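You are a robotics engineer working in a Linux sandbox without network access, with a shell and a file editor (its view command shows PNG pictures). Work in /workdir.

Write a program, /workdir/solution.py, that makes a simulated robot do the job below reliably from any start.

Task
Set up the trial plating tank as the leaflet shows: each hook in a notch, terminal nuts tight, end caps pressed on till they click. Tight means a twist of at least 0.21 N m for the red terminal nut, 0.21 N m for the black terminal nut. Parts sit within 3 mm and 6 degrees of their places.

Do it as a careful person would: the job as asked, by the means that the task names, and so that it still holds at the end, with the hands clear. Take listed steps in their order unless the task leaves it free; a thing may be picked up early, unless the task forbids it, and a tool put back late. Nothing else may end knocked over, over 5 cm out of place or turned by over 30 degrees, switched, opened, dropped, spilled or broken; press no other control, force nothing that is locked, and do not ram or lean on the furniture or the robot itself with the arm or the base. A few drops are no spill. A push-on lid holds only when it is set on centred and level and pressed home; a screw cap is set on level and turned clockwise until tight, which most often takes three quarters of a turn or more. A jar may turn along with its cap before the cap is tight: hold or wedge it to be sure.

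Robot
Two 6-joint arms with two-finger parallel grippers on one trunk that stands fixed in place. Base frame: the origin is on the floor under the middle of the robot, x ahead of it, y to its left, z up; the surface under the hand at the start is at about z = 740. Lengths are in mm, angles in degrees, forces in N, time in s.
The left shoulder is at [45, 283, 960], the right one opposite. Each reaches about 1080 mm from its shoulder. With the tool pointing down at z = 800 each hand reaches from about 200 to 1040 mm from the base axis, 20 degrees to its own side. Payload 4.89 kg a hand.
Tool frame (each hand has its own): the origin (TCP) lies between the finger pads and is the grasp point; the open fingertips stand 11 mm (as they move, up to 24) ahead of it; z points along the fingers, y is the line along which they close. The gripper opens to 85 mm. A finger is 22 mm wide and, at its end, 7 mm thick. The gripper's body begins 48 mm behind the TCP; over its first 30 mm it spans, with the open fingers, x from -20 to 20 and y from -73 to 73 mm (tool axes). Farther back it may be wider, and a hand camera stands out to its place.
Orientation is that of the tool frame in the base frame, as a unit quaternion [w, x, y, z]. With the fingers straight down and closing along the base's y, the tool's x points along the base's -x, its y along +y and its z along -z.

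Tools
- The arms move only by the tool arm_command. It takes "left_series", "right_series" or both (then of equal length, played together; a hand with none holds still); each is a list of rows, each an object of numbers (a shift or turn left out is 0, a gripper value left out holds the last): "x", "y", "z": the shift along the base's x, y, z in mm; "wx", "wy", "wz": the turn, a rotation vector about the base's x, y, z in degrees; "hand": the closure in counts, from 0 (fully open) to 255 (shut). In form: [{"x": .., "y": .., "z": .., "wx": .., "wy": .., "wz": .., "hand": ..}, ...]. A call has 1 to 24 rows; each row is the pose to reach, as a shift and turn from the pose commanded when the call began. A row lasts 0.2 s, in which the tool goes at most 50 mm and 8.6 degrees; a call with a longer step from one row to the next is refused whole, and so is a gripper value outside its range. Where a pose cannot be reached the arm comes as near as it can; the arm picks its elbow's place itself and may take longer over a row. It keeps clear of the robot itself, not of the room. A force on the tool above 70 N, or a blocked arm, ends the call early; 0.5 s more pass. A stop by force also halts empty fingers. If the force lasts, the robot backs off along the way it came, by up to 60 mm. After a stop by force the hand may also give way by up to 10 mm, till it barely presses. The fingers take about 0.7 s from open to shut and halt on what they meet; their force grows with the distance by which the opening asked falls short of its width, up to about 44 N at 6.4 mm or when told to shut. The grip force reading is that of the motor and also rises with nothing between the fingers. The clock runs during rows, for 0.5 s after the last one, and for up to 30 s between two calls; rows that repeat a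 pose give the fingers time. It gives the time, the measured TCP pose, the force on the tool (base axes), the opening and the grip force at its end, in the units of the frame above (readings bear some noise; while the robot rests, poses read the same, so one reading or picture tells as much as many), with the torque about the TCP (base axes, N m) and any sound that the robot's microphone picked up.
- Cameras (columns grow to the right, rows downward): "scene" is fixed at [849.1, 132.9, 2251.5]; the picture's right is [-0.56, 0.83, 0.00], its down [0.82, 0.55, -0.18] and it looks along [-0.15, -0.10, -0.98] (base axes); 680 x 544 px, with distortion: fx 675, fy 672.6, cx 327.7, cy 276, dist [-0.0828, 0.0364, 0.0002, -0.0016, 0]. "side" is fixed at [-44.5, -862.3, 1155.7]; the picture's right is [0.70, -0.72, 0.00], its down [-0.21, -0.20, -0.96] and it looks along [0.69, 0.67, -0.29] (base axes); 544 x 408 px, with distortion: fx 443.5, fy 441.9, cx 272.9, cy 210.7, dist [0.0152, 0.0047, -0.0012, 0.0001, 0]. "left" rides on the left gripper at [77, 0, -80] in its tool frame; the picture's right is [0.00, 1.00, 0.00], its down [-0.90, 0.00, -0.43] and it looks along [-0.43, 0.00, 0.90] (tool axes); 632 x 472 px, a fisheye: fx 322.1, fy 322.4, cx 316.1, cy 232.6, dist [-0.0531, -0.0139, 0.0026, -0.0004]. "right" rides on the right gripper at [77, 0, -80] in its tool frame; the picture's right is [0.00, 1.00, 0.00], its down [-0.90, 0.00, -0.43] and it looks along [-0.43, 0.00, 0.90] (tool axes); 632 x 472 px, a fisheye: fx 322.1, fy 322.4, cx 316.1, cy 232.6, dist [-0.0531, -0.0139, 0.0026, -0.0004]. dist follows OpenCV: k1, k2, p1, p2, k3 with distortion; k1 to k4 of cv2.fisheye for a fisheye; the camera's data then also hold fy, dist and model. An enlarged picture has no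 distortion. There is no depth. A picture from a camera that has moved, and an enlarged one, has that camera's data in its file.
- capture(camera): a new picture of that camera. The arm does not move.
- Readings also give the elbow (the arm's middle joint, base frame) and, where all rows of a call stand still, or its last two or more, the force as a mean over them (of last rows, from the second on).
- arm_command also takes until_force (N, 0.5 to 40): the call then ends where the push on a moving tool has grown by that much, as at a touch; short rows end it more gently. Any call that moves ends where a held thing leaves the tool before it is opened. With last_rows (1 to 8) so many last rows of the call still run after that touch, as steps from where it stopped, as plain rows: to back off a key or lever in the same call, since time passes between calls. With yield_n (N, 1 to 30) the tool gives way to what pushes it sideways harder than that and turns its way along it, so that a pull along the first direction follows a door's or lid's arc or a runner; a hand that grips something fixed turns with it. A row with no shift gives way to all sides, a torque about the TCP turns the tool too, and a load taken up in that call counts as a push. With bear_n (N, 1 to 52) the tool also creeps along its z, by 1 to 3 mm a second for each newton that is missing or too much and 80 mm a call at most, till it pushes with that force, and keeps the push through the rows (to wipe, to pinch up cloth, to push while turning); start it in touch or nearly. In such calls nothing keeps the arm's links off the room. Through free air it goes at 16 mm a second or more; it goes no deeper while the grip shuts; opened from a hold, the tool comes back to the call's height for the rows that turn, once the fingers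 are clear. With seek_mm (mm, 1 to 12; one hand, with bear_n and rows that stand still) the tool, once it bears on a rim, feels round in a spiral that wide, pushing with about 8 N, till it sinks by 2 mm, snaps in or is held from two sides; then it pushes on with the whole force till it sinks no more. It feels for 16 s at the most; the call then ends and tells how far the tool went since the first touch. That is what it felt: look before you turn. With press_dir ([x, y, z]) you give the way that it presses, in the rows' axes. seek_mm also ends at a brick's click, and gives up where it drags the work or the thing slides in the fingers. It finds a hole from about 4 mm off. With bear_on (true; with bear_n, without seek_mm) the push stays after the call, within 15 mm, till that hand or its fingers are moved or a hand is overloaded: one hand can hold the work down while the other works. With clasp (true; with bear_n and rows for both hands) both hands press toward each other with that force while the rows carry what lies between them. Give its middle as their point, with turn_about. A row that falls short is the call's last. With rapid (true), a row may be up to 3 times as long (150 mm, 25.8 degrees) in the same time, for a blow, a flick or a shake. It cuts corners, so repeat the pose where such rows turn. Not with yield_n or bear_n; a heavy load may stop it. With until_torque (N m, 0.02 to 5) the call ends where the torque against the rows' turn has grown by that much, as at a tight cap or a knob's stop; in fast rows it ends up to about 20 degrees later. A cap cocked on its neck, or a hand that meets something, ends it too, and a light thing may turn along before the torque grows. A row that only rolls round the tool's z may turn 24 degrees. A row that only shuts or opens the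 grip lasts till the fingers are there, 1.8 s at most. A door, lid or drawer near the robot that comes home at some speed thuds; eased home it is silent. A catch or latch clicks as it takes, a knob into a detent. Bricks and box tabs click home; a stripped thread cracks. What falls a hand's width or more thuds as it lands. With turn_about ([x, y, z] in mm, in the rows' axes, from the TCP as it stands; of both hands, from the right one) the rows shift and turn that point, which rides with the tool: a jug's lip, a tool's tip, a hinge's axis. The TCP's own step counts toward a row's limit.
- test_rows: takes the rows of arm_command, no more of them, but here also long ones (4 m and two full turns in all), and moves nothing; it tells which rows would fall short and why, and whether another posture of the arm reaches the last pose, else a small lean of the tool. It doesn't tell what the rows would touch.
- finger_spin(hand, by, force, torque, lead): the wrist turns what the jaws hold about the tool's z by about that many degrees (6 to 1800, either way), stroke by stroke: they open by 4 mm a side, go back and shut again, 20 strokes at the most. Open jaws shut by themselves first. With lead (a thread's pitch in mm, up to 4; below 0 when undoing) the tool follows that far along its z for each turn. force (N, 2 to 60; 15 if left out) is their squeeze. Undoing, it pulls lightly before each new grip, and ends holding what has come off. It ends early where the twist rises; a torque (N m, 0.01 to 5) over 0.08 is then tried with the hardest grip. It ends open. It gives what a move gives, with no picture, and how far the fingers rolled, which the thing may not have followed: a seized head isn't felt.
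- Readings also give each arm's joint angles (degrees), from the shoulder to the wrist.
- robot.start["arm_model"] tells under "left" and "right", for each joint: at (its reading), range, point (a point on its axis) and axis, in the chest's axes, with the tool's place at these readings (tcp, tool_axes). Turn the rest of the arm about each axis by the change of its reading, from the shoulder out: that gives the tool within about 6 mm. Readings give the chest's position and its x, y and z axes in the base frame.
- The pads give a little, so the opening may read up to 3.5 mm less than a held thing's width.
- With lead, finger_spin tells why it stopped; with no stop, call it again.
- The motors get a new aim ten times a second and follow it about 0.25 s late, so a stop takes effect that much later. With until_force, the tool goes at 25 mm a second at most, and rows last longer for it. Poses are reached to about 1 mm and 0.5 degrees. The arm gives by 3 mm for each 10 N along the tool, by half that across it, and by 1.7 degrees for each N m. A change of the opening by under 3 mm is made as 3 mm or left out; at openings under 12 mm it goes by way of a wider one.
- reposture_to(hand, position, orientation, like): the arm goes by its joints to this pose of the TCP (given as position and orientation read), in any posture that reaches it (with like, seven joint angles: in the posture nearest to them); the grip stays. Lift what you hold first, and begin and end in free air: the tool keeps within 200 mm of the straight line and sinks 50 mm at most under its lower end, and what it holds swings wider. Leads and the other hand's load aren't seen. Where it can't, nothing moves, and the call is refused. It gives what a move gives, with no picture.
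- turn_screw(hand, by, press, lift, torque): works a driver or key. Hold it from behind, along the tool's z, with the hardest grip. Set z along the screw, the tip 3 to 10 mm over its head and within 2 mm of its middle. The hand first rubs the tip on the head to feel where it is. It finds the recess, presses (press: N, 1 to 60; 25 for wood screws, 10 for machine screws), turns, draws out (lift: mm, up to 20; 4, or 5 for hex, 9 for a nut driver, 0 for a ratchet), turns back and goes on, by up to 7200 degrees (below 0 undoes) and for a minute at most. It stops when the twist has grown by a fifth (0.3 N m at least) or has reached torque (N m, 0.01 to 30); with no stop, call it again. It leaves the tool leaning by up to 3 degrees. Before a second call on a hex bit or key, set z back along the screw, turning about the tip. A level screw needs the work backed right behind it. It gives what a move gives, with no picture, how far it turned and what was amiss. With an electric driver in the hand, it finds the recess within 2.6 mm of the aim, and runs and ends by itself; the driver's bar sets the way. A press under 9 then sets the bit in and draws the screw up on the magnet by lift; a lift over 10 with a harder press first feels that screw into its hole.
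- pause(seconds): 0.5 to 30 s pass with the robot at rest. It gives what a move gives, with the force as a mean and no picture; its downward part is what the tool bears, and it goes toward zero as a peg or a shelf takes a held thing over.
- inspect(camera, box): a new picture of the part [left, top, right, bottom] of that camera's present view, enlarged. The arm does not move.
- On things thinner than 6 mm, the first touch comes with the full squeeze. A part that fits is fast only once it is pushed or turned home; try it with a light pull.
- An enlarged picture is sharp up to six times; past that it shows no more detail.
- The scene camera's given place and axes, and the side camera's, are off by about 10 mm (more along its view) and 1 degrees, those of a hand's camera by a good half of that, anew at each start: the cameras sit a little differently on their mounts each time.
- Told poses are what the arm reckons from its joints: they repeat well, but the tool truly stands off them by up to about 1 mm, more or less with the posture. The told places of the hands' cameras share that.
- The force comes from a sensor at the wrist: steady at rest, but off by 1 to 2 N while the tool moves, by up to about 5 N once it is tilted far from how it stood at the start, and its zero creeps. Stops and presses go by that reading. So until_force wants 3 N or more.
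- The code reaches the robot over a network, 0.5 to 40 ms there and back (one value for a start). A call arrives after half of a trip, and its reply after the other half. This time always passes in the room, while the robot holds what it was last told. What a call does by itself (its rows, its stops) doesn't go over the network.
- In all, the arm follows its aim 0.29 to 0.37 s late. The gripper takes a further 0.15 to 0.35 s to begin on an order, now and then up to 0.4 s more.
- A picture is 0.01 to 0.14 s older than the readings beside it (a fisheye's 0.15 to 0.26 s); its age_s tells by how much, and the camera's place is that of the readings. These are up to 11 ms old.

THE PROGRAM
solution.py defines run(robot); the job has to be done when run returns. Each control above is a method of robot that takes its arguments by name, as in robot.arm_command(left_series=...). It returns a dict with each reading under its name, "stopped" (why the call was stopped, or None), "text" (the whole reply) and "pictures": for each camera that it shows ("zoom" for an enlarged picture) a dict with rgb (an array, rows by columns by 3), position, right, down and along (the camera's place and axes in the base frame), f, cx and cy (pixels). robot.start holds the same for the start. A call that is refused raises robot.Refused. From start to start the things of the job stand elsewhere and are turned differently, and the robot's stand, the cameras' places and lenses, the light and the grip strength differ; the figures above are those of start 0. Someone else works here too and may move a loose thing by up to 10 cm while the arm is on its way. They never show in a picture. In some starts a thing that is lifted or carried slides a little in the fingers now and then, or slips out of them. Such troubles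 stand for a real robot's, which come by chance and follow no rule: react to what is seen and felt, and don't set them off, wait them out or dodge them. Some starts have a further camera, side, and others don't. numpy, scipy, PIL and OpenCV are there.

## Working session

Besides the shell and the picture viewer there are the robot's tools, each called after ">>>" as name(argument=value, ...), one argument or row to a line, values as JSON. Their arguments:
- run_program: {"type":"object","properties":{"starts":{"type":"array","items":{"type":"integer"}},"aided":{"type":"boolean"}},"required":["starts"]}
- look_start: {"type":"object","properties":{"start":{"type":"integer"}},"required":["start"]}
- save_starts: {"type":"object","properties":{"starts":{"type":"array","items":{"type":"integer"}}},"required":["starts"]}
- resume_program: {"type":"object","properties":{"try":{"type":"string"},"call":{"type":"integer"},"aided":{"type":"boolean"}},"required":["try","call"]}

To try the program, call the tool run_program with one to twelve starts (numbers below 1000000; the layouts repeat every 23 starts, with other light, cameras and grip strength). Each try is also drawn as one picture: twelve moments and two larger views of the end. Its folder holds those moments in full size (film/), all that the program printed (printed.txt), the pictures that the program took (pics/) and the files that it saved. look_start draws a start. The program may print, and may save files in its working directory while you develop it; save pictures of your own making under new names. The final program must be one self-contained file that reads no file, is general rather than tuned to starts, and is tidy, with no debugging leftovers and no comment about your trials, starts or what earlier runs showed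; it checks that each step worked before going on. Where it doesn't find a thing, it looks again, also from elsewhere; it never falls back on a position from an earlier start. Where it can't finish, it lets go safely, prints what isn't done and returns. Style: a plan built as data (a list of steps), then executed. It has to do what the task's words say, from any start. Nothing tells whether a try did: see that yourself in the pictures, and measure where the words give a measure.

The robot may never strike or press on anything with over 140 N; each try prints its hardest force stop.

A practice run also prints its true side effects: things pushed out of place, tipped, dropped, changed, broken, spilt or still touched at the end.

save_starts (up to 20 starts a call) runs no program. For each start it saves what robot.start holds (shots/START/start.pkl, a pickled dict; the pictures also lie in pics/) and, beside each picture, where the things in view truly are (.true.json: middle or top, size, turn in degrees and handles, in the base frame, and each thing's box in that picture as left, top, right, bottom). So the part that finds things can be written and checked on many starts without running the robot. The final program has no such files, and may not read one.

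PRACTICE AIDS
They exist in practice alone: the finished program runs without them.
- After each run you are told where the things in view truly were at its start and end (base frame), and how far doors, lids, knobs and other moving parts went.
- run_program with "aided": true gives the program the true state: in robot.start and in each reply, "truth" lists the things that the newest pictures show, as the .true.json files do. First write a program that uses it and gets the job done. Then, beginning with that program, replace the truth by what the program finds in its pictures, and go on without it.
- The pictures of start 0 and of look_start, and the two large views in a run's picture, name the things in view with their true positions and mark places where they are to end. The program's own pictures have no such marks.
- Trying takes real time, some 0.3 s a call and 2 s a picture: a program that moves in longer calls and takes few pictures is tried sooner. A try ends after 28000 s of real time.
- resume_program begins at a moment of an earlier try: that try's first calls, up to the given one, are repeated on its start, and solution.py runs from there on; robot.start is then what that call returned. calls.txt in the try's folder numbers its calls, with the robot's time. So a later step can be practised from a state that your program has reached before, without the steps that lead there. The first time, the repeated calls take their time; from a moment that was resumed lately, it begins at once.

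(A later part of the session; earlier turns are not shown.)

View /workdir/w/022_start42.png

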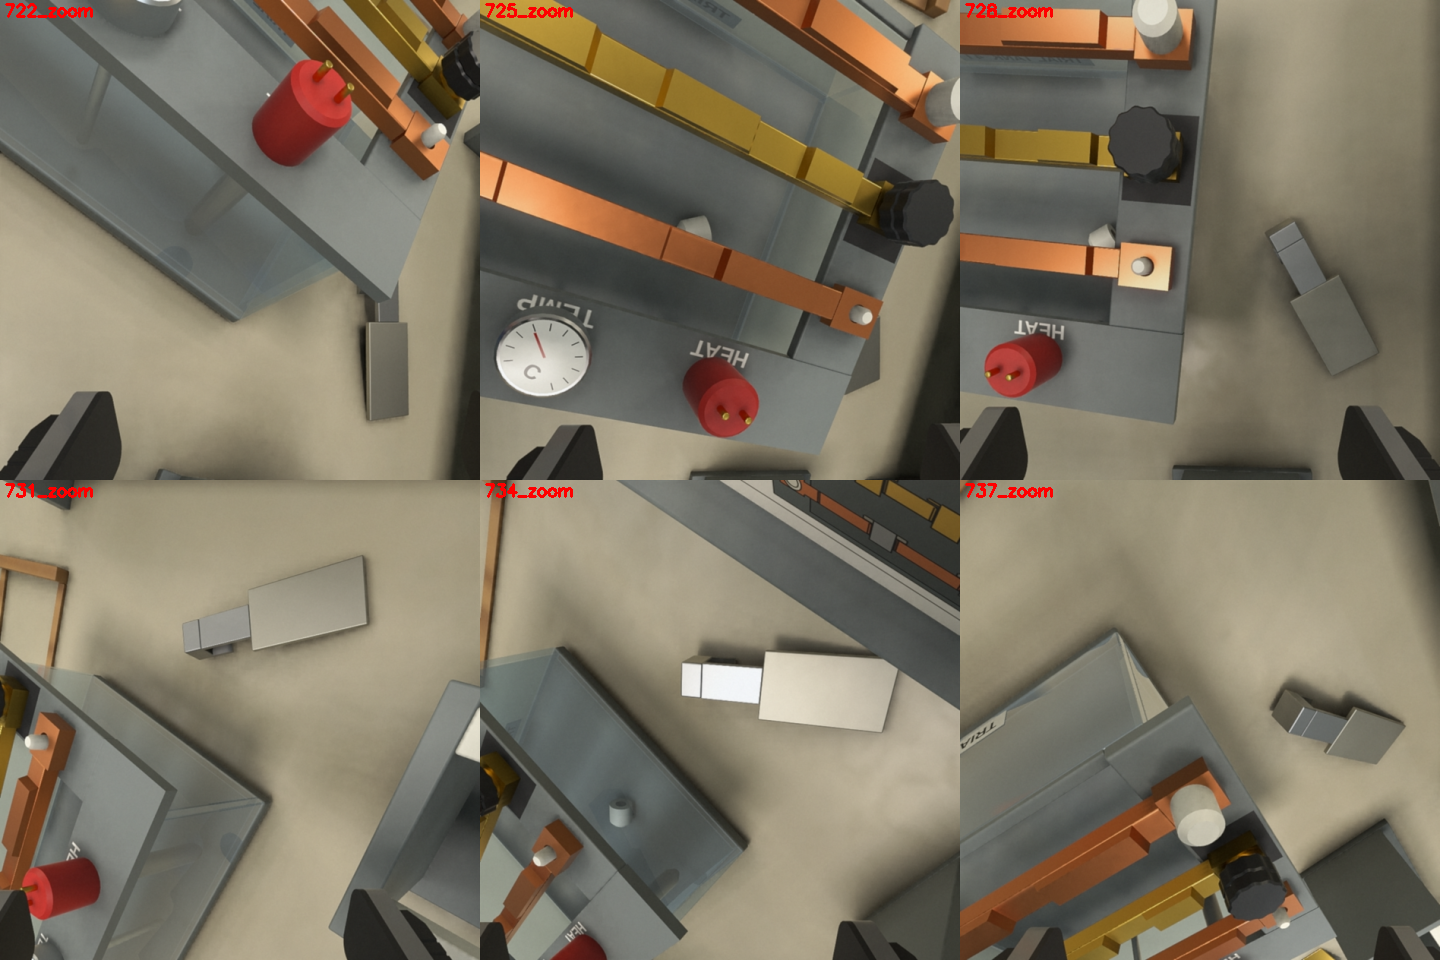

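View /workdir/w/022_start36.png

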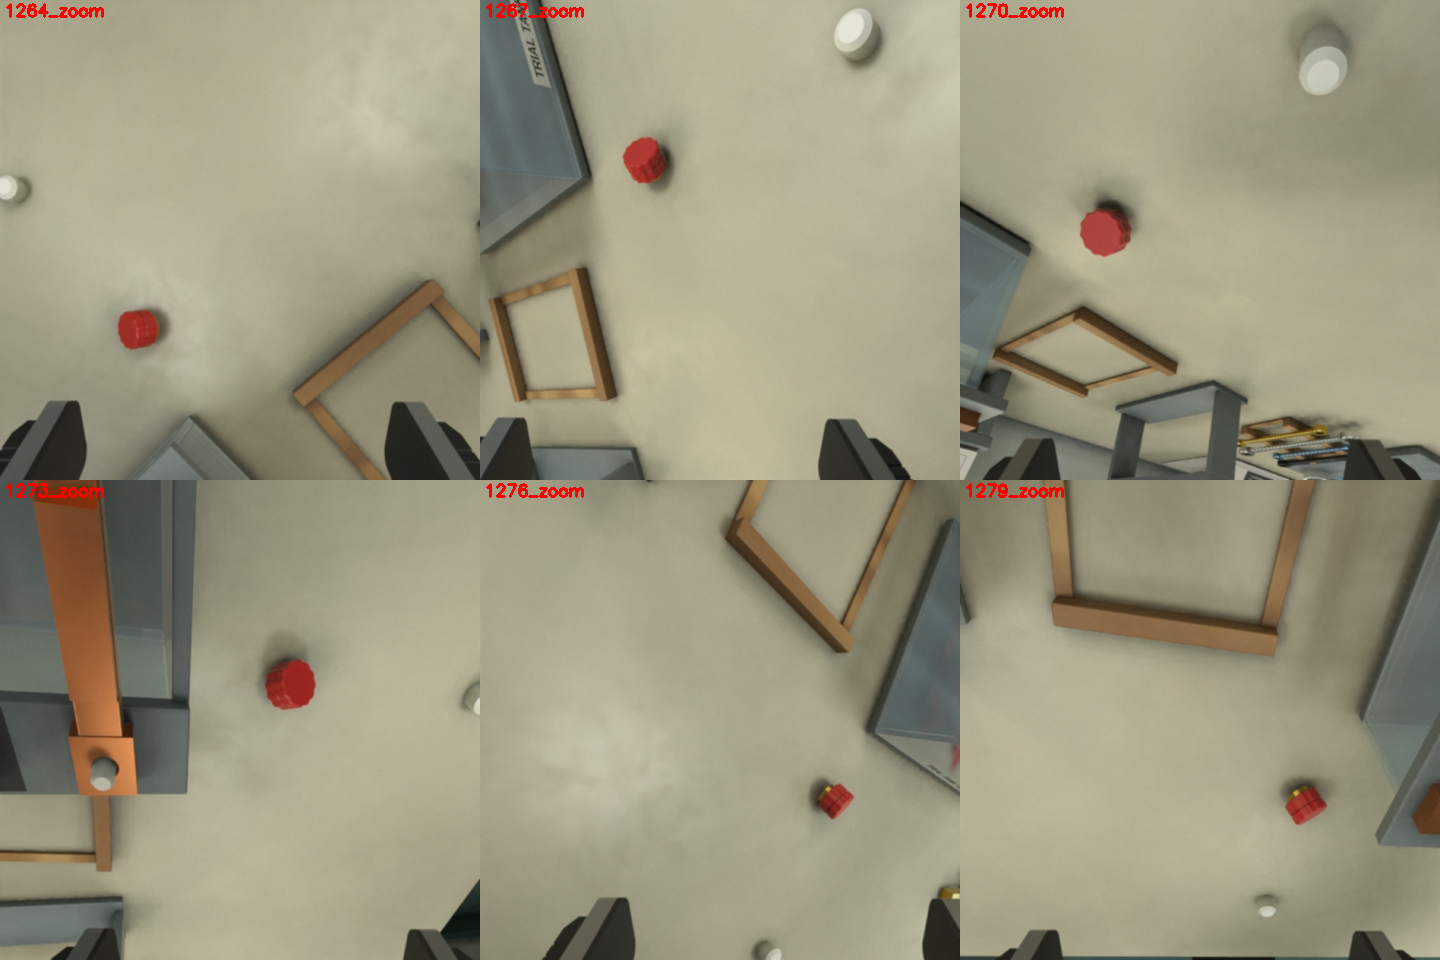

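```bash
cd /workdir; cat src/55_detect.py
```

```text
# ---------------------------------------------------------------------------------------------
# Finding things: guesses from corners, rods and spots of colour, tested against the pictures
# ---------------------------------------------------------------------------------------------

def corners(lines, reach):
    """For each two lines at right angles: their frame, the gap between them, and their spans in it."""
    ways, middles = unit(lines[:, 1] - lines[:, 0]), lines.mean(1)
    a, b = np.nonzero((np.abs(ways @ ways.T) < 0.1) & (cdist(middles, middles) < reach))
    longer = norm(lines[a, 1] - lines[a, 0]) > 0.8 * norm(lines[b, 1] - lines[b, 0])
    a, b = a[longer], b[longer]
    R = frame(cross(ways[a], ways[b]), ways[a])
    origin = middles[a] + ways[a] * ((middles[b] - middles[a]) * ways[a]).sum(1, keepdims=True)
    spans = np.stack([((lines[k] - origin[:, None]) * R[:, None, :, axis]).sum(2) for axis, k in enumerate((a, b))], 1)
    return pose(R, origin), ((middles[b] - origin) * R[:, :, 2]).sum(1), spans


def distinct(poses, shape, count, apart=4.0):
    """The first so many poses that differ from each other."""
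    marks, kept = apply(poses, np.array([shape.bounds[0], shape.bounds[1], shape.middle + 20 * EX])), []
    left = np.ones(len(poses), bool)
    while left.any() and len(kept) < count:
        kept.append(left.argmax())
        left &= norm(marks - marks[kept[-1]]).max(1) > apart
    return poses[kept]


def corner_guesses(shape, lines, weights, shortest, admits, count):
    """Poses that lay two edges of the shape on two of the lines, best first by the other lines they meet."""
    edges = shape.lines[norm(shape.lines[:, 1] - shape.lines[:, 0]) > shortest]
    own, own_gaps, own_spans = corners(np.vstack([edges, edges[:, ::-1]]), 1e4)
    lengths = norm(lines[:, 1] - lines[:, 0])
    usable = np.nonzero((lengths > shortest) & (lengths < 2.1 * shape.radius))[0]
    poses = [np.zeros((0, 4, 4))]
    for T, gap, spans in zip(*corners(lines[usable[np.argsort(-weights[usable])[:350]]], 1.2 * shape.radius)):
        k = np.nonzero(np.abs(own_gaps - gap) < 1.6)[0]
        shared = np.minimum(own_spans[k, :, 1], spans[:, 1]) - np.maximum(own_spans[k, :, 0], spans[:, 0])
        alike = (shared > 0.8 * np.ptp(spans, axis=1)) & (shared > 0.3 * np.ptp(own_spans[k], axis=2))
        poses.append(T @ inverse(own[k[alike.all(1)]]))
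    poses = np.concatenate(poses)
    poses = poses[admits(poses)]
    cell, low = 1.2, shape.bounds[0] - 4
    high = np.minimum(shape.bounds[1], shape.lines.max((0, 1))) + 4
    low = np.maximum(low, shape.lines.min((0, 1)) - 4)
    grid = np.zeros(((high - low) / cell).astype(int) + 1, np.uint8)
    for line in shape.lines:
        first, last = ((line.min(0) - low) / cell - 0.8).astype(int), ((line.max(0) - low) / cell + 1.8).astype(int)
        grid[tuple(map(slice, first, last))] |= np.uint8(1 << np.abs(line[1] - line[0]).argmax())
    points, whose = along_lines(lines, shape.radius / 14)
    ways, worth = unit(lines[:, 1] - lines[:, 0])[whose], np.minimum(weights, 12)[whose]
    middles, score = apply(poses, shape.middle[None])[:, 0], np.zeros(len(poses))
    patches = np.unique((middles // 25) @ (1, 1e3, 1e6), return_inverse=True)[1]
    for patch in range(patches.max(initial=-1) + 1):
        members = np.nonzero(patches == patch)[0]
        near = norm(points - middles[members].mean(0)) < shape.radius + 15
        for k in np.array_split(members, len(members) // 300 + 1):
            at = np.clip(((apply(inverse(poses[k]), points[near]) - low) / cell).astype(int), 0, np.array(grid.shape) - 1)
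            bits = (np.abs(ways[near] @ poses[k, :3, :3]) > 0.985) @ (1, 2, 4)
            score[k] = ((grid[at[..., 0], at[..., 1], at[..., 2]] & bits) > 0) @ worth[near]
    return distinct(poses[np.argsort(-score)[:20000]], shape, count)


def rod_guesses(shape, lines, weights, views, admits):
    """Poses that lay an instrument's rod along one of the lines, and its head on edges of the views."""
    length, poses = -shape.bounds[0, 2], [np.zeros((0, 4, 4))]
    spans = norm(lines[:, 1] - lines[:, 0])
    for k in [k for k in np.argsort(-weights * spans) if 20 < spans[k] < length + 5][:200]:
        for near, far in (lines[k], lines[k, ::-1]):
            axis = unit(near - far)
            poses.append(pose(frame(axis, cross(axis, (0.6, 0.1, 0.8))),
                              near + np.outer(np.arange(0, max(length - spans[k], 1), 5), axis)))
    poses = np.concatenate(poses)
    poses = poses[admits(poses)]
    rims = np.nonzero(norm(shape.points[:, :2]) > 11)[0][::4]
    found = np.reshape([glance(shape.points[rims], shape.tangents[rims], poses, view, 1.8) for view in views], (len(views), -1))
    return distinct(poses[np.argsort(-np.nansum(found, 0) / (np.isfinite(found).sum(0) + 1))], shape, 60)


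def spot_guesses(shape, spot, top):
    """Poses of a round part whose head is at the spot: upright, upside down, then lying."""
    head = np.array([0, 0, min(shape.bounds[1, 2] / 2, 13)])
    length = head[2] - shape.bounds[0, 2]
    rise = np.clip((spot[2] - top - 3) / length, 0, 0.9) if length > 40 else 0
    ways = bearing(np.arange(0, 360, 8 if length > 40 else 30)) * np.sqrt(1 - rise ** 2) + rise * EZ
    R = frame(np.vstack([EZ, -EZ, ways]), (0.6, 0.1, 0.8))
    poses = pose(R, spot - R @ head)
    lowest = apply(poses, shape.skin)[..., 2].min(1) - top
    return moved(poses, np.outer(lowest * (lowest < 5), -EZ))


def colour_spots(views, top):
    """Points in space at which several views show a small round patch of each tint."""
    peaks = {tint: [] for tint in ("red", "dark", "pale")}
    for number, view in enumerate(views):
        size = 7.5 * view.f / ((view.eye[2] - top) / max(-view.rays(view.size / 2)[2], 0.4))
        shrink = min(1, 4 / size)
        lab = cv2.resize(view.lab(), None, fx=shrink, fy=shrink, interpolation=cv2.INTER_AREA)
        for tint, (blend, least) in zip(peaks, (((0, 1, 0), 5), ((-1, 0, -0.5), 5), ((0.1, 0, -1), 0.9))):
            smooth = cv2.GaussianBlur(lab @ np.float32(blend), (0, 0), size * shrink)
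            xx, yy, xy = (cv2.Sobel(smooth, cv2.CV_32F, *order) / 4 for order in ((2, 0), (0, 2), (1, 1)))
            bulge = (-(xx + yy) / 2 - np.hypot((xx - yy) / 2, xy)) * 2 * (size * shrink) ** 2
            rows, columns = np.nonzero((bulge == cv2.dilate(bulge, np.ones((9, 9)))) & (bulge > least))
            best = np.argsort(-bulge[rows, columns])[:30]
            rays = view.rays((np.c_[columns, rows][best] + 0.5) / shrink - 0.5)
            peaks[tint] += [np.r_[number, view.eye, ray, b] for ray, b in zip(rays, bulge[rows, columns][best])]
    return {tint: crossings(np.array(rays).reshape(-1, 8), top) for tint, rays in peaks.items()}


def crossings(rays, top, within=7.0):
    """Points that sight lines (view number, eye, direction, strength) of several views pass, each
    with the sum of their strengths. Points just over the bench need fewer of them."""
    number, eye, way = rays[:, 0], rays[:, 1:4], rays[:, 4:7]
    a, b = np.nonzero((number[:, None] < number) & (way @ way.T < 0.985))
    normal = cross(way[a], way[b])
    ranges = (cross(eye[b] - eye[a], way[b]) * normal).sum(1) / (normal * normal).sum(1)
    points = eye[a] + way[a] * ranges[:, None]
    points = points[(np.abs(((eye[b] - eye[a]) * unit(normal)).sum(1)) < 4) & (ranges > 80)
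                    & (points[:, 2] > top + 18) & (points[:, 2] < top + 170)]
    low = eye + way * ((top + 11 - eye[:, 2]) / np.minimum(way[:, 2], -0.1))[:, None]
    points, bonus = np.vstack([low, points]), np.r_[np.full(len(low), 1.6), np.ones(len(points))]
    ranges = points @ way.T - (eye * way).sum(1)
    votes = np.maximum(1 - (cdist(points, eye, "sqeuclidean") - ranges ** 2) / within ** 2, 0) * bonus[:, None]
    found, sums = [], votes.sum(1)
    while len(points) and len(found) < 120 and sums.max() > 2.1:
        k = sums.argmax()
        used = votes[k] > 0
        across = np.eye(3) - way[used, :, None] * way[used, None]
        spot = low[used].mean(0) if k < len(low) else np.linalg.solve(across.sum(0), (across @ eye[used, :, None]).sum(0))[:, 0]
        found.append((spot, rays[used, 7].sum()))
        sums -= votes[:, used].sum(1)
        votes[:, used] = 0
    return found


def tint_of(points, views, others):
    """What the thing at these points looks to be made of."""
    colours = [np.zeros((0, 3))]
    for view in views:
        columns, rows = view.project(points[view.sees(points, others)])[0].round().astype(int).T
        colours.append(view.rgb[rows, columns] + 4.0)
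    colours = np.concatenate(colours)
    if not len(colours):
        return None
    level = np.median([np.percentile(view.rgb[::16, ::16, 1], 75) for view in views])
    green, blue, light = np.median(np.c_[colours[:, 1:] / colours[:, :2], colours[:, 1] / level], axis=0)
    if green < 0.74:
        return "red" if blue > 0.8 else "copper"
    if blue < 0.62:
        return "brass"
    return "blue" if green > 1.35 and blue > 1.25 else "dark" if light < 0.45 else "grey" if light < 0.8 else "pale"


STEEL = ("dark", "grey", "pale")
TINTS = {"heater": ("red",), "air pipe": ("blue",), "thermometer": STEEL + ("brass", "copper"),
         "anode bar": ("copper", "red"), "cathode bar": ("brass",), "red nut": ("red", "copper"),
         "black nut": STEEL[:2], "cap": STEEL[1:], "panel": ("brass",), "anode": STEEL}
SPOTS = {"heater": "red", "red nut": "red", "black nut": "dark", "cap": "pale"}


def twins(kind, T):
    """The pose and others that look much like it."""
    middle = SHAPES[kind].middle
    if kind in HANGERS:
        turns = [((0, 9.8, 0), EZ, 180), ((0, 9.8, -69.5), EY, 180), ((0, 9.8, -69.5), EX, 180)]
        turns += [((0, 9.8, -103.5), EX, angle) for angle in (-12, -6, 6, 12)]
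    elif kind in BARS:
        turns = [(middle, EX, angle) for angle in (90, 180, 270)]
    else:
        turns = [] if kind in INSTRUMENTS + FIXTURES else [(middle, EX, 180)]
    return [T] + [T @ shift(*point) @ turn(axis, angle) @ shift(*np.negative(point)) for point, axis, angle in turns]


class Finder:
    """Finds things in one set of views."""

    def __init__(self, world, views):
        self.world, self.views = world, views
        self._lines = self._spots = None

    @property
    def lines(self):
        return self.unexplained(170)

    def unexplained(self, height):
        """Those lines in space, up to a height, that no known thing accounts for."""
        if self._lines is None:
            self._lines = raise_lines(self.views, self.world.top, 2.3 if len(self.views) > 9 else 1.7)
        lines, weights = self._lines
        points = np.linspace(lines[:, 0], lines[:, 1], 5, axis=1)
        gap = self.world.gaps(points, 0, far=3, bench=False, clutter=False)
        free = ((gap < 1.8).sum(1) < 4) & (points[..., 2].min(1) < self.world.top + height)
        return lines[free], weights[free]

    def spots(self, tint):
        """Spots of a tint that no known thing accounts for, the plainest first."""
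        if self._spots is None:
            self._spots = colour_spots(self.views, self.world.top)
        found = [(strength / (1 + sum(view.sees(spot[None], self.world.things)[0] for view in self.views)), spot)
                 for spot, strength in self._spots[tint] if 2 < self.world.gaps(spot[None], 0, bench=False, clutter=False)[0]
                 and self.world.gaps(spot[None], 0)[0] < 24]
        return [spot for _, spot in sorted(found, key=lambda pair: -pair[0])]

    def possible(self, kind, poses, give=4.0, skip=()):
        """Which poses stand in nothing else, and do not float."""
        if kind in FIXTURES:
            facing = (poses[:, 0, 0] > 0.8) | (kind != "shelf")
            return facing & (poses[:, 2, 2] > 0.997) & (np.abs(poses[:, 2, 3] - self.world.top) < 7)
        shape = SHAPES[kind]
        skin = apply(poses, shape.sparse_skin)
        lowest = skin[..., 2].min(1) - self.world.top
        result = (lowest > -give) & (lowest < 150)
        cores = apply(poses[result], shape.cores)
        result[result] = ((self.world.clearance(skin[result], 0, skip, far=22) < 20)
                          & (self.world.clearance(cores, 0, skip, far=2, clutter=False) > 1.5 - give))
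        return result

    def showing(self, shape, T, others, count):
        """The views that show most of a thing, from different sides."""
        points = apply(T, shape.points[::max(1, len(shape.points) // 24)])
        worth = np.array([view.sees(points, others).mean() for view in self.views])
        ways, chosen = unit(np.reshape([view.eye for view in self.views], (-1, 3)) - points.mean(0)), []
        while len(chosen) < count and worth.max(initial=0) > 0.04:
            chosen.append(worth.argmax())
            worth = worth * np.clip(angle_between(ways, ways[chosen[-1]]) / 30, 0.3, 1)
            worth[chosen] = 0
        return [self.views[k] for k in chosen]

    def tested(self, kind, T, rough=False, skip=()):
        """The thing that a guess leads to; its score is 0 if that cannot be."""
        shape, others = SHAPES[kind], self.world.without(*skip)
        views = self.showing(shape, T, others, 4 if rough else 12)
        slack = (20, 20, 5, 0.05, 0.05, 30) if kind in FIXTURES else FREE
        thin = max(1, len(shape.points) // (70 if rough else 500))
        T = slid(shape, T, views, others) if rough and kind in SMALL else T
        T, tally = fit(shape, T, views, others, (3, 1.5, 0.8) if rough else (2, 1.2, 0.7, 0.5), slack, thin=thin)
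        T = T if rough else rolled(kind, T, views[:6], others)
        sound = len(views) > 1 and self.possible(kind, T[None], 2.5, skip)[0]
        sound = sound and (kind in FIXTURES or tint_of(apply(T, shape.cores), views, others) in TINTS[kind])
        thing = Thing(kind, shape, T, support(tally) * sound * (1.3 if kind == "thermometer" else 1))
        if sound and kind in NUTS and T[2, 2] < 0.9:
            boss = apply(T, 6.5 * bearing(np.arange(0, 360, 45)) - 0.1 * EZ)
            thing.score += 0.09 if tint_of(boss, views, others + [thing]) in ("brass", "copper") else -0.09
        return thing

    def best_twin(self, kinds, T, skip=()):
        found = [self.tested(kind, twin, False, skip) for kind in kinds for twin in twins(kind, T)
                 if self.possible(kind, twin[None], 6, skip)[0]]
        return max(found, key=lambda thing: thing.score, default=Thing(kinds[0], SHAPES[kinds[0]], T))

    def guesses(self, kind):
        """Batches of poses to try, the likeliest first."""
        shape, things = SHAPES[kind], self.world.things
        if kind == "cradle":
            yield [shift(*bar.middle[:2], self.world.top) @ turn(EZ, heading(bar.pose)) @ shift(x, y) for bar in self.world.all(*BARS)
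                   if bar.middle[2] > self.world.top + 15 for x in (-8, 0, 8) for y in (-42, 0, 42)]
        if len(shape.boxes):
            shortest, count = (30, 10) if kind in FIXTURES else (8, 70 if kind in HANGERS else 25)
            yield corner_guesses(shape, *self.lines, shortest, lambda poses: self.possible(kind, poses), count)
        if kind in INSTRUMENTS:
            yield [stand.pose @ shift(0, y, 110.2) @ turn(EZ, roll)
                   for stand in self.world.all("stand") for y in (-58, 0, 58) for roll in (0, 60, 120)]
            yield rod_guesses(shape, *self.lines, self.views, lambda poses: self.possible(kind, poses, 6))
        if kind in SPOTS:
            probe, poses = SHAPES["cap"], []
            for rank, spot in enumerate(self.spots(SPOTS[kind])):
                T = pose(None, spot - probe.middle)
                if rank < 12 or tint_of(apply(T, probe.cores), self.showing(probe, T, things, 6), things) in TINTS[kind]:
                    poses.append(spot_guesses(shape, spot, self.world.top))
            poses = np.reshape(poses, (len(poses), -1 if poses else 3, 4, 4))
            for batch in (poses[:12, :2], poses[12:, 0], poses[:4, 2:], poses[4:24 if kind in SMALL else 0, 2:]):
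                batch = batch.reshape(-1, 4, 4)
                yield batch[self.possible(kind, batch, 6)]

    def find(self, kind, count, least):
        """Add up to so many things of a kind to the world, and give them."""
        found = []
        for batch in self.guesses(kind):
            for guess in sorted((self.tested(kind, T, True) for T in batch), key=lambda thing: -thing.score)[:count + 8]:
                if (guess.score > least - 0.1 and self.possible(kind, guess.pose[None], 2.5)[0]
                        and all(norm(guess.middle - other.middle) > 9 for other in self.world.all(kind))):
                    thing = self.best_twin([kind], guess.pose)
                    if thing.score > least:
                        self.add(thing)
                        found.append(thing)
                    if len(found) == count:
                        return found
        return found

    def add(self, thing):
        self.world.things.append(thing)
        if thing.kind == "tank":
            self.world.top = thing.pose[2, 3]
        if thing.kind == "shelf":
            self.world.things.append(Thing("leaflet", SHAPES["leaflet"], thing.pose @ LEAFLET_ON_SHELF))
```

```bash
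cd /workdir; cat src/70_grips.py
```

```text
# ---------------------------------------------------------------------------------------------
# Grips. A hold is the tool's pose in the frame of the part that it holds.
# ---------------------------------------------------------------------------------------------

ALL_ROUND = bearing(np.arange(0, 180, 15))
GAPE, NARROW_GAPE = 14.0, 7.0


def grip_sites(kind):
    """Where a part may be pinched: a point between the pads, the axes along which they may close, the width."""
    if kind in HANGERS:
        thickness = np.ptp(SHAPES[kind].boxes[-1, :, 1])
        return ([((0, y, z), [EX], 20) for y, z in ((0, 6), (2, -4), (9.7, -14), (9.7, -24))]
                + [((0, 9.8, z), [EX], 38) for z in (-47, -65, -88)]
                + [((0, 0, 0), [EY], 23.4)] + [((0, 9.8, z), [EY], thickness) for z in (-55, -85)])
    if kind in BARS:
        ridges = SHAPES[kind].boxes[3:, :, 0].mean(1)
        return ([((x, 0, 7), [EY], 13.2) for x in (0, -18, 18, -36, 36, -65, 65)]
                + [((x, 0, 7.5), [EZ], 15) for x in ridges])
    if kind in SMALL:
        height, width = SHAPES[kind].bounds[1, 2], 2 * SHAPES[kind].bounds[1, 0]
        return [((0, 0, 0.62 * height), ALL_ROUND, width), ((0, 0, height / 2), [EZ], height)]
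    head, rod = {"heater": (26, 13.6), "thermometer": (32, 5.9), "air pipe": (24, 7.8)}[kind]
    return [((0, 0, 18 if kind == "heater" else 9), ALL_ROUND, head)] + [((0, 0, z), ALL_ROUND[::2], rod) for z in (-30, -60)]


def opens_round(shape, holds, opening, margin):
    """At which holds the open fingers get round a shape with that much to spare."""
    balls, free = gripper_balls(opening, True), np.ones(len(holds), bool)
    for back in (0, 10, 22, 45):
        free[free] = (shape.distance(apply(holds[free] @ shift(z=-back), balls[:, :3])) - balls[:, 3]).min(1) >= margin
    return free


def looseness(kind, holds, width):
    """A cost for each hold, from how little of the pads touches the part; infinite if it cannot be had."""
    shape, tip = SHAPES[kind], finger_reach(width)
    pad = np.array([(x, 0, tip - z) for x in range(-10, 11, 2) for z in np.r_[0.5:8, 9:36:2]])
    touch = np.all([shape.distance(apply(holds, pad + EY * side * (width / 2 - 0.5))) < 0 for side in SIDES], 0)
    weight = touch / np.maximum(touch.sum(1, keepdims=True), 1)
    centre = weight @ pad
    grasp = np.sqrt((weight * norm(pad - centre[:, None]) ** 2).sum(1)) + 0.1
    bite = (touch * (tip - pad[:, 2])).max(1) + 0.1
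    lever = norm(apply(inverse(holds), shape.middle[None])[:, 0] - centre)
    cost = 7 / bite + (0.12 if kind in BARS else 0.025) * lever / grasp + 0.08 * np.abs(centre[:, 0])
    cost += 1.5 * (width < 3)
    usable = bite > 2
    usable[usable] = opens_round(shape, holds[usable], width + NARROW_GAPE, 2.5)
    return np.where(usable, cost, np.inf)


@cache
def grips(kind):
    """Holds, their widths and their costs."""
    found = []
    for anchor, axes, width in grip_sites(kind):
        ways = np.array([(apply(turn(axis, np.arange(0, 360, 15)), [EX if axis[2] else EZ])[:, 0], [axis] * 24) for axis in axes])
        z, y = ways.transpose(1, 0, 2, 3).reshape(2, -1, 3)
        depths = (-2, 1.5, 4, 7) if kind in SMALL + INSTRUMENTS else (0, 2, 3.5, 6, 10)
        holds = np.vstack([pose(frame(z, cross(y, z)), anchor + z * (depth - finger_reach(width))) for depth in depths])
        cost = looseness(kind, holds, width)
        holds, cost = holds[np.isfinite(cost)], cost[np.isfinite(cost)]
        found += [(holds @ turn(EZ, flip), np.full(len(cost), float(width)), cost) for flip in (0, 180)]
    return tuple(np.concatenate(column) for column in zip(*found))


@cache
def attitudes():
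    """Rotations of a tool that points anywhere from straight down to nearly level."""
    ways = np.array([bearing(a) * np.sin(t) - EZ * np.cos(t) for t in np.radians(np.arange(0.1, 76, 7.5))
                     for a in spread(0, 360, min(360, 9 / np.sin(t)))])
    R = (pose(frame(ways, (0.6, 0.1, 0.8)))[:, None] @ turn(EZ, np.arange(0, 360, 10)))[..., :3, :3].reshape(-1, 3, 3)
    return R[np.abs(R[:, 2, 1]) < 0.6]


def skewed_grips(part, admits):
    """Holds, widths and costs as from grips, but with the pads askew to the faces that they pinch.
    The part gives way or jams as they shut, so that these serve only to get it out into the open."""
    shape, found = part.shape, [(np.zeros((0, 4, 4)), [], [])]
    skin, R = shape.surface(0.6), part.pose[:3, :3].T @ attitudes()
    for anchor, axes, width in grip_sites(part.kind) + [((x, 0, 6), [EZ], 12) for x in (-10, 10) if part.kind in HANGERS]:
        axes = np.vstack([axes, np.negative(axes)])
        axes = axes[(R[:, :, 1] @ axes.T).argmax(1)]
        skew = angle_between(axes, R[:, :, 1])
        k = np.nonzero(skew < 47)[0]
        k = k[admits(part.pose @ pose(R[k], anchor) @ shift(z=-16), width)]
        near = np.float32(skin - anchor)[norm(skin - anchor) < 40]
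        x, y, z = np.float32(R[k]).transpose(2, 0, 1) @ near.T
        faces = [np.abs(axes[k] @ near.T - side * width / 2) < 0.8 for side in SIDES]
        lever = norm(shape.middle - anchor)
        for aside, depth in itertools.product((-6, 0, 6), (1, 4, 7, 11)):
            inside, well_inside = (np.abs(x - aside) < 11) & (z < depth), np.abs(x - aside) < 9
            ends = [np.where(inside, side * y, -99).max(1) for side in SIDES]
            bite = np.min([np.where(face & well_inside, depth - z, 0).max(1)
                           * (np.where(face & inside, side * y, -99).max(1) > end - 0.5)
                           for side, face, end in zip(SIDES, faces, ends)], 0)
            good = (bite > 3) & (sum(ends) < 70)
            spans = np.ceil(sum(ends)[good] / 3) * 3
            offsets = np.c_[np.full(len(spans), aside), (ends[1] - ends[0])[good] / 2, depth - finger_reach(spans)]
            found.append((pose(R[k[good]], anchor) @ pose(None, offsets), spans, skew[k[good]] / 15 + 8 / bite[good] + lever / 100))
    return tuple(np.concatenate(column) for column in zip(*found))


def squared(hold, width):
    """The turn, in a part's frame, that sets it square to the pads of a skewed hold."""
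    closing, pivot = hold[:3, 1], apply(hold, EZ * (finger_reach(width) - 4))
    axis = np.eye(3)[np.abs(closing).argmax()]
    R = Rotation.align_vectors([closing], [axis * np.sign(axis @ closing)])[0].as_matrix()
    return pose(R, pivot - R @ pivot)


def rests(kind):
    """The ways in which a part lies stable on the bench (which way is down in its frame), and how
    many further moves each of them calls for."""
    if kind in HANGERS:
        return [((0, -89, -20.5), 0), (EY, 0.3), ((47.5, 0, 9), 0.3), ((-47.5, 0, 9), 0.3)]
    if kind in BARS:
        return [(-EZ, 0), (EZ, 1)]
    around = bearing(np.arange(0, 360, 15))
    if kind in SMALL:
        return [(-EZ, 0), (EZ, 2)] + [(way, 1) for way in around]
    slope = {"heater": 0.068, "thermometer": 0.138, "air pipe": 0.047}[kind]
    return [(way - slope * EZ, 0) for way in around]


@dataclass(eq=False)
class Step:
    """Seat a part of a kind at a place in the tank's frame; steps with no kind clear and tidy the bench."""
    label: str
    kind: str = None
    place: tuple = None

    @property
    def turns(self):
        """How the part may be turned about the vertical."""
        return (0,) if self.kind in HANGERS else (0, 180) if self.kind in BARS + ("heater",) else range(0, 360, 15)

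    @property
    def entry(self):
        """How far over its seat the part is quite free."""
        return 125 if self.kind in HANGERS else 100 if self.kind in INSTRUMENTS else POST_TOP - self.place[2]

    @property
    def drops(self):
        """How far over its seat it may be let go."""
        return (0, 3, 6) if self.kind in HANGERS + INSTRUMENTS else (3.5,) if self.kind == "cap" else (0,)


@dataclass
class Move:
    """What to do next with a part: pick, seat, pass, rest or slide it. The part is to be at the pose,
    and the arm's tool at the hold, its fingers open by gape more than the width."""
    cost: float
    action: str = None
    part: Thing = None
    arm: Arm = None
    pose: np.ndarray = None
    hold: np.ndarray = None
    width: float = 0.0
    gape: float = GAPE
    drop: float = 0.0
    way_out: np.ndarray = None
    skewed: bool = False


NO_MOVE = Move(np.inf)
PASS_COST, REST_COST, HOVER = 2.0, 4.5, 25.0


def tilt_of(tools):
    return angle_between(tools[..., :3, 2], -EZ)


def strain(arm, tools, opening, stand_off, skip):
    """A cost for the tool at each pose, from its tilt and from how near it comes to things and
    to the joints' limits; infinite where it cannot be. A shift by stand_off must be free too, or
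    else the way back along the tool."""
    stand_off = -STAND_OFF * tools[:, :3, 2] if stand_off is None else stand_off
    world, q, cost = arm.rig.world, arm.joints(tools), (tilt_of(tools) / 55) ** 2
    cost += np.maximum(0, 1 - np.minimum(q - arm.limits[0], arm.limits[1] - q).min(1) / 15)
    cost[~np.isfinite(cost)] = np.inf
    balls, worst, snagged = gripper_balls(opening, True), np.full(len(tools), 9.0), np.zeros(len(tools), bool)
    for share in (0, 1, 0.15, 0.4, 0.7):
        k = np.nonzero(np.isfinite(cost))[0]
        there = moved(tools[k], share * np.broadcast_to(stand_off, (len(tools), 3))[k])
        centres = apply(there, balls[:, :3])
        gap = np.where((centres[..., 2] - balls[:, 3]).min(1) < world.top + 0.2, -1.0, 9.0)
        gap[gap > 0] = world.clearance(centres[gap > 0], balls[:, 3], skip, 5, bench=False, clutter=False)
        if share in (0, 1):
            links = arm.clearance(arm.joints(there[gap > 1]), False, opening, skip, links_only=not share)
            gap[gap > 1] = np.where(links > 6, gap[gap > 1], -1)
            snagged[k[gap > 1]] |= world.snags(centres[gap > 1, ::3], balls[::3, 3])
        worst[k] = np.minimum(worst[k], gap)
        cost[worst < 1] = np.inf
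    return cost + 0.3 * np.maximum(4.5 - worst, 0) + 2.5 * snagged


def share_well(hold, width, theirs, their_width, margin):
    """Can a gripper come, shut and open at their hold while another has this hold on the same part?"""
    own, fingers, to_own = gripper_balls(width, True), finger_shape(width), inverse(hold) @ theirs
    for gape, back in ((GAPE, 0), (0, 0), (GAPE, 25)):
        balls = gripper_balls(their_width + gape, True)
        centres = apply(to_own @ shift(z=-back), balls[:, :3])
        if ((fingers.distance(centres) - balls[:, 3]).min() < margin
                or (cdist(centres, own[:, :3]) - balls[:, 3:] - own[:, 3]).min() < margin):
            return False
    return True


def cheapest(moves):
    return min(moves, key=lambda move: move.cost, default=NO_MOVE)


def along_legs(legs):
    """Shifts, about 5 mm apart, along a way."""
    corners = np.cumsum(legs, 0)
    return np.vstack([np.linspace(a, b, int(norm(b - a) / 5) + 2)[1:] for a, b in zip([0 * EZ, *corners], corners)])


class Planner:
    """Chooses the moves that take one part to the seat of a step; with no step, to a free place on the bench."""

    def __init__(self, rig, part, step=None, skewed=False):
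        self.rig, self.world, self.part, self.step, self.skewed = rig, rig.world, part, step, skewed
        self.skip, self._takers, self._part_costs = (part,), {}, {}
        self.holds, self.widths, self.costs = skewed_grips(part, self.admits) if skewed else grips(part.kind)

    def admits(self, tools, opening):
        """A rough test: which tool poses are within reach and not deep in anything."""
        balls, free = gripper_balls(opening), np.any([arm.reaches(tools) for arm in self.rig.arms], 0)
        free[free] = self.world.clearance(apply(tools[free], balls[:, :3]), balls[:, 3], self.skip, 3, clutter=False) > -12
        return free

    # --- what to do with the part in hand

    def seating(self, arm, hold, width):
        """The best way to seat the part with this hold."""
        step = self.step
        if step is None or not self.suits(hold[None], width)[0]:
            return NO_MOVE
        seats = self.world.tank.pose @ shift(*step.place) @ turn(EZ, np.array(step.turns))
        for drop in step.drops:
            tools = moved(seats, drop * EZ) @ hold
            cost = strain(arm, tools, width + 10, (step.entry + HOVER) * EZ, self.skip) + 0.15 * drop
            usable = np.isfinite(cost)
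            cost[usable] = np.maximum(cost[usable], strain(arm, tools[usable], width + 10, None, self.skip))
            if np.isfinite(cost).any():
                effort = np.nan_to_num(np.abs(arm.joints(tools)[:, 5])) / 400
                return Move(cost.min(), "seat", self.part, arm, seats[(cost + effort).argmin()], hold, width, drop=drop)
        return NO_MOVE

    def suits(self, holds, widths):
        """Which holds can seat this kind of part at all."""
        kind, tilt = self.part.kind, tilt_of(holds)
        tips = holds[:, :3, 3] + holds[:, :3, 2] * np.reshape(finger_reach(widths), (-1, 1))
        if kind in SMALL:
            return (tilt < 4) & (tips[:, 2] > 6) & (norm(tips[:, :2]) < (1.8 if kind in NUTS else 6))
        if kind in BARS:
            return (tilt < 50) & (np.abs(holds[:, 1, 1]) > 0.9) & (np.abs(tips[:, 0]) < 45)
        return (tilt < 50) & (tips[:, 2] > (-15 if kind in HANGERS else -4))

    def takers(self, arm):
        """The best ways for an arm to seat the part if it may take it as it likes."""
        if arm not in self._takers:
            options = np.nonzero(self.suits(self.holds, self.widths))[0] if self.step else np.zeros(0, int)
            if len(self.step.turns if self.step else ()) > 2:
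                options = options[np.abs(self.holds[options, 1, 1]) > 0.999]
            merit = self.costs[options] + (tilt_of(self.holds[options]) / 55) ** 2
            moves = [(k, self.seating(arm, self.holds[k], self.widths[k]))
                     for k in options[np.argsort(merit)][:140 if self.part.kind in BARS else 14]]
            self._takers[arm] = sorted(((move.cost + self.costs[k] + self.mistrust(move.hold), move)
                                        for k, move in moves if move.action), key=lambda pair: pair[0])
        return self._takers[arm]

    def passing(self, arm, hold, width, limit):
        """The best way to hand the part to the other arm for seating."""
        rolls = turn(EZ, np.arange(0, 360, 45) if self.step and len(self.step.turns) > 2 else np.zeros(1))
        tries, margin = 0, 1.2 if arm.held else 2.8
        for cost, taker in self.takers(arm.other):
            if cost + PASS_COST >= limit or tries > 5:
                break
            for theirs in rolls @ taker.hold:
                if share_well(hold, width, theirs, taker.width, margin) and share_well(theirs, taker.width, hold, width, margin):
                    tries += 1
                    strain, where = self.meeting(arm, hold, width, theirs, taker.width)
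                    if np.isfinite(strain):
                        return Move(cost + PASS_COST + strain, "pass", self.part, arm.other, where, theirs, taker.width)
        return NO_MOVE

    def meeting(self, arm, hold, width, theirs, their_width):
        """Cost and pose of the part at which both arms can have their holds on it."""
        level = frame(-(hold[:3, 2] + theirs[:3, 2]) + 1e-3, hold[:3, 2] - theirs[:3, 2] + 1e-3 * EX).T
        turns = np.array([turn(EZ, np.arange(0, 360, 20)) @ turn(EX, a) @ turn(EY, b) @ pose(level)
                          for a in (0, -35, 35, -70, 70) for b in (0, -25, 25)]).reshape(-1, 4, 4)
        places = np.array([(x, y, self.world.top + z) for x in (400, 500) for y in (0, -150, 150) for z in (170, 280)])
        poses = moved(turns @ shift(*-self.part.shape.middle), places[:, None]).reshape(-1, 4, 4)
        over_tank = (np.abs(apply(inverse(self.world.tank.pose), places)[:, :2]) < (190, 150)).all(1)
        cost = np.repeat((places[:, 2] - self.world.top) / 500 + over_tank, len(turns))
        sides = ((arm, hold, width), (arm.other, theirs, their_width))
        for one, its, _ in sides:
            for tools in (poses @ its, poses @ its @ shift(z=-STAND_OFF)):
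                q = one.joints(tools)
                cost += 0.1 * (tilt_of(tools) / 55) ** 2 + np.maximum(0, 1 - np.minimum(q - one.limits[0], one.limits[1] - q).min(1) / 20)
        wrists = [(poses @ its @ shift(z=-TOOL_LENGTH))[:, 1, 3] * one.side for one, its, _ in sides]
        cost += np.maximum(0, sum(wrists) + 100) / 60 + self.whim(len(cost))
        best = np.argsort(cost)[:min(60, np.isfinite(cost).sum())]
        for k in np.array_split(best, 4):
            if not len(k):
                break
            joints = [one.joints(poses[k] @ its) for one, its, _ in sides]
            (a, a_sizes), (b, b_sizes) = (one.balls(q, size + GAPE, False) for (one, _, size), q in zip(sides, joints))
            apart = norm(a[:, :, None] - b[:, None]) - a_sizes[:, None] - b_sizes
            gap = np.minimum(apart[:, :LINKS].min((1, 2)), apart[:, :, :LINKS].min((1, 2)))
            for one, its, size in sides:
                for back in (0, STAND_OFF):
                    gap = np.minimum(gap, one.clearance(one.joints(poses[k] @ its @ shift(z=-back)), False, size + GAPE, self.skip))
            gap = np.minimum(gap, self.world.clearance(apply(poses[k], self.part.shape.sparse_skin), 0, self.skip))
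            if gap.max() > 25:
                return cost[k[(gap > 25).argmax()]], poses[k[(gap > 25).argmax()]]
        return np.inf, None

    @cached_property
    def free_places(self):
        """The two roomiest places near the front of the bench."""
        cells = np.array([(x, y, self.world.top + 8) for x in range(350, 520, 25) for y in range(-500, 500, 25)], float)
        room = [replace(thing, pose=thing.home).distance(cells) for thing in self.world.things if thing.home is not None]
        room = np.min([*room, self.world.gaps(cells, 0, self.skip, 150, bench=False)], 0)
        merit = room - np.abs(cells[:, :2] - (420, 0)) @ (0.1, 0.08)
        first = cells[merit.argmax()]
        return first, cells[(merit - 1e3 * (norm(cells - first) < 180)).argmax()]

    def resting(self, arm, hold, width):
        """The best way to put the part down where it is easy to take up again; at worst just as it hangs."""
        shape, balls, poses, cost = self.part.shape, gripper_balls(width + GAPE, True), [], []
        for down, further in rests(self.part.kind) + [(hold[:3, 2], 3)]:
            lying = pose(frame(-unit(down), (0.6, 0.1, 0.8)).T) @ shift(*-shape.middle)
            lying = moved(lying, EZ * (1 - apply(lying, shape.skin)[:, 2].min()))
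            tool = lying @ hold
            rise, slope = max(0, 0.5 + (balls[:, 3] - apply(tool, balls[:, :3])[:, 2]).max()), abs(tool[2, 1])
            if tilt_of(tool) < 78 and slope < 0.7 and rise < 15:
                poses += [moved(turn(EZ, np.arange(0, 360, 30)) @ lying, (*place[:2], self.world.top + rise))
                          for place in self.free_places]
                cost += [REST_COST * (1 + further) + slope + rise / (1 if self.part.kind in SMALL else 8)] * 24
        if not poses:
            return NO_MOVE
        poses, cost = np.vstack(poses), np.array(cost) + 2 * self.part.rests * bool(self.step)
        cost += 0.15 * np.maximum(0, 30 - self.world.clearance(apply(poses, shape.sparse_skin), 0, self.skip, bench=False))
        cost += strain(arm, poses @ hold, width + GAPE, None, self.skip) + self.whim(len(cost))
        return Move(cost.min(), "rest", self.part, arm, poses[cost.argmin()], hold, width) if np.isfinite(cost.min()) else NO_MOVE

    def onward(self, arm, hold, width, limit=np.inf):
        """The best next move for an arm that has this hold on the part."""
        best = self.seating(arm, hold, width)
        best = replace(best, cost=best.cost + self.mistrust(hold))
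        if min(best.cost, limit) > PASS_COST + 0.5:
            best = cheapest([best, self.passing(arm, hold, width, min(best.cost, limit))])
        if min(best.cost, limit) > REST_COST:
            best = cheapest([best, self.resting(arm, hold, width)])
        return best

    def mistrust(self, holds):
        """A cost for holds like those that have failed."""
        return sum(1.5 * np.exp(-norm(holds[..., :3, 3] - failed[:3, 3]) / 12) for failed in self.part.failed)

    def whim(self, count):
        """Random costs, so that a move that has failed is not planned just the same again."""
        return self.rig.random.random(count) * min(len(self.part.failed), 4) / 2

    # --- getting the part out

    @cached_property
    def holders(self):
        """The stand or the tank, if the part is an instrument that sticks in one of their holes."""
        rod = apply(self.part.pose, np.linspace(0, self.part.shape.bounds[0, 2], 30)[:, None] * EZ)
        return [thing for thing in self.world.all("stand", "tank") if self.part.kind in INSTRUMENTS and thing.distance(rod).min() < -1.5]

    @cached_property
    def ways(self):
        """Ways out to try, as tuples of legs, the plainest first."""
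        lengthwise = self.part.pose[:3, 2] * np.sign(self.part.pose[2, 2])
        if self.holders:
            return [(tuple(lengthwise * 125),)]
        nearest = min(self.world.all(*FIXTURES), key=lambda fixture: fixture.distance(self.part.middle)[0])
        ways = [[lift * EZ] for lift in (70, 140)] + [[3 * EZ, run * lengthwise, 70 * EZ] for run in (50, 130)]
        ways += [[rise * EZ, run * way, lift * EZ] for run in (12, 40, 90, 160) for rise in (4, 22, 50) for lift in (70, 140)
                 for way in bearing(heading(nearest.pose) + np.arange(0, 360, 30))]
        return [tuple(map(tuple, legs)) for legs in ways]

    def part_cost(self, legs):
        """What it costs to move the part alone along the legs: it may brush loose parts, and nothing else."""
        if legs not in self._part_costs:
            skin, shifts, loose = self.part.skin, along_legs(legs), self.world.loose
            skip, cost = [self.part, *loose, *self.holders], np.inf
            allowed = self.world.clearance(skin, 0, skip, 2, bench=False, clutter=False) - 1
            if (self.world.clearance(skin + shifts[-1], 0, self.skip, 12) > 10
                    and self.world.clearance(skin + shifts[:, None], 0, skip, 2, bench=False, clutter=False).min() > allowed):
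                brushed = self.world.clearance(skin + shifts[:, None], 0, [self.part, *self.world.without(*loose)], 2,
                                               bench=False, clutter=False).min() < -1
                cost = norm(np.array(legs)).sum() / 400 + 0.15 * len(legs) + 2 * brushed
            self._part_costs[legs] = cost
        return self._part_costs[legs]

    def way_out(self, arm, hold, width):
        """Cost and corners (as shifts) of the best way to take the part out into free air."""
        tool, balls, best = self.part.pose @ hold, gripper_balls(width, True), (np.inf, None)
        skip = [self.part, *self.world.loose]
        turned_skin = apply(self.part.pose @ squared(hold, width), self.part.shape.skin) if self.skewed else None
        backward = [] if self.holders else [((0, 0, 5), tuple(-130 * tool[:3, 2]))]
        for number, legs in enumerate(self.ways[:2] + backward + self.ways[2:]):
            if best[0] < 1 + number / 40:
                break
            cost = self.part_cost(legs)
            if cost >= best[0]:
                continue
            shifts = along_legs(legs)
            tools = moved(tool, shifts[::-2])
            if (arm.reaches(tools).all() and arm.clearance(arm.joints(tools[:1]), False, width, self.skip)[0] > 4
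                    and self.world.clearance(apply(tools, balls[:, :3]), balls[:, 3], skip, 3, clutter=False).min() > 0.2
                    and not (self.skewed and self.world.clearance(turned_skin + shifts[shifts[:, 2] > 55, None], 0, skip, 3,
                                                                  bench=False, clutter=False).min(initial=3) < 1)):
                best = cost, np.cumsum(legs, 0)
        return best

    def approaches(self, numbers):
        """Those of the numbered holds at which the open fingers can get: cost, arm, number and gape."""
        options, tools = [], self.part.pose @ self.holds[numbers]
        for arm, width in itertools.product(self.rig.arms, np.unique(self.widths[numbers])):
            k = np.nonzero(self.widths[numbers] == width)[0]
            for gape, extra in ((GAPE, 0), (NARROW_GAPE, 1)):
                cost = strain(arm, tools[k], width + gape, None, self.skip) + self.costs[numbers[k]] + extra
                cost += 3 * np.abs(tools[k, 2, 1]) * (abs(self.part.pose[2, 2]) < 0.3) + self.mistrust(self.holds[numbers[k]])
                options += [(c, arm, j, gape) for c, j in zip(cost, numbers[k]) if np.isfinite(c)]
                k = k[~np.isfinite(cost)]
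        return options

    def picking(self):
        """The best way to pick the part up from where it lies."""
        tools, best, tried = self.part.pose @ self.holds, NO_MOVE, []
        numbers = np.nonzero((tilt_of(tools) < 80) & (np.abs(tools[:, 2, 1]) < 0.6))[0]
        numbers = numbers[np.argsort(self.costs[numbers] + self.mistrust(self.holds[numbers]))]
        least_onward = np.where(self.suits(self.holds, self.widths), 0, PASS_COST) if self.step else np.full(len(tools), REST_COST)
        for batch in np.array_split(numbers, len(numbers) // 3000 + 1):
            options = [] if best.action else self.approaches(batch)
            for cost, arm, k, gape in sorted(options, key=lambda option: option[0] + least_onward[option[2]]):
                hold, width = self.holds[k], self.widths[k]
                if cost + least_onward[k] >= best.cost or len(tried) > 100:
                    break
                if not opens_round(self.part.shape, hold[None], width + gape, 1)[0] or any(
                        one is arm and dot(hold[:3, :3], other[:3, :3]).min() > 0.99 and norm(hold[:3, 3] - other[:3, 3]) < 9
                        for one, other in tried):
                    continue
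                onward = self.onward(arm, hold, width, best.cost - cost).cost
                tried += [(arm, hold)] * bool(np.isfinite(onward))
                if cost + onward < best.cost:
                    extra, way_out = self.way_out(arm, hold, width)
                    best = cheapest([best, Move(cost + onward + extra, "pick", self.part, arm, self.part.pose, hold, width, gape,
                                                way_out=way_out, skewed=self.skewed)])
        return best
```

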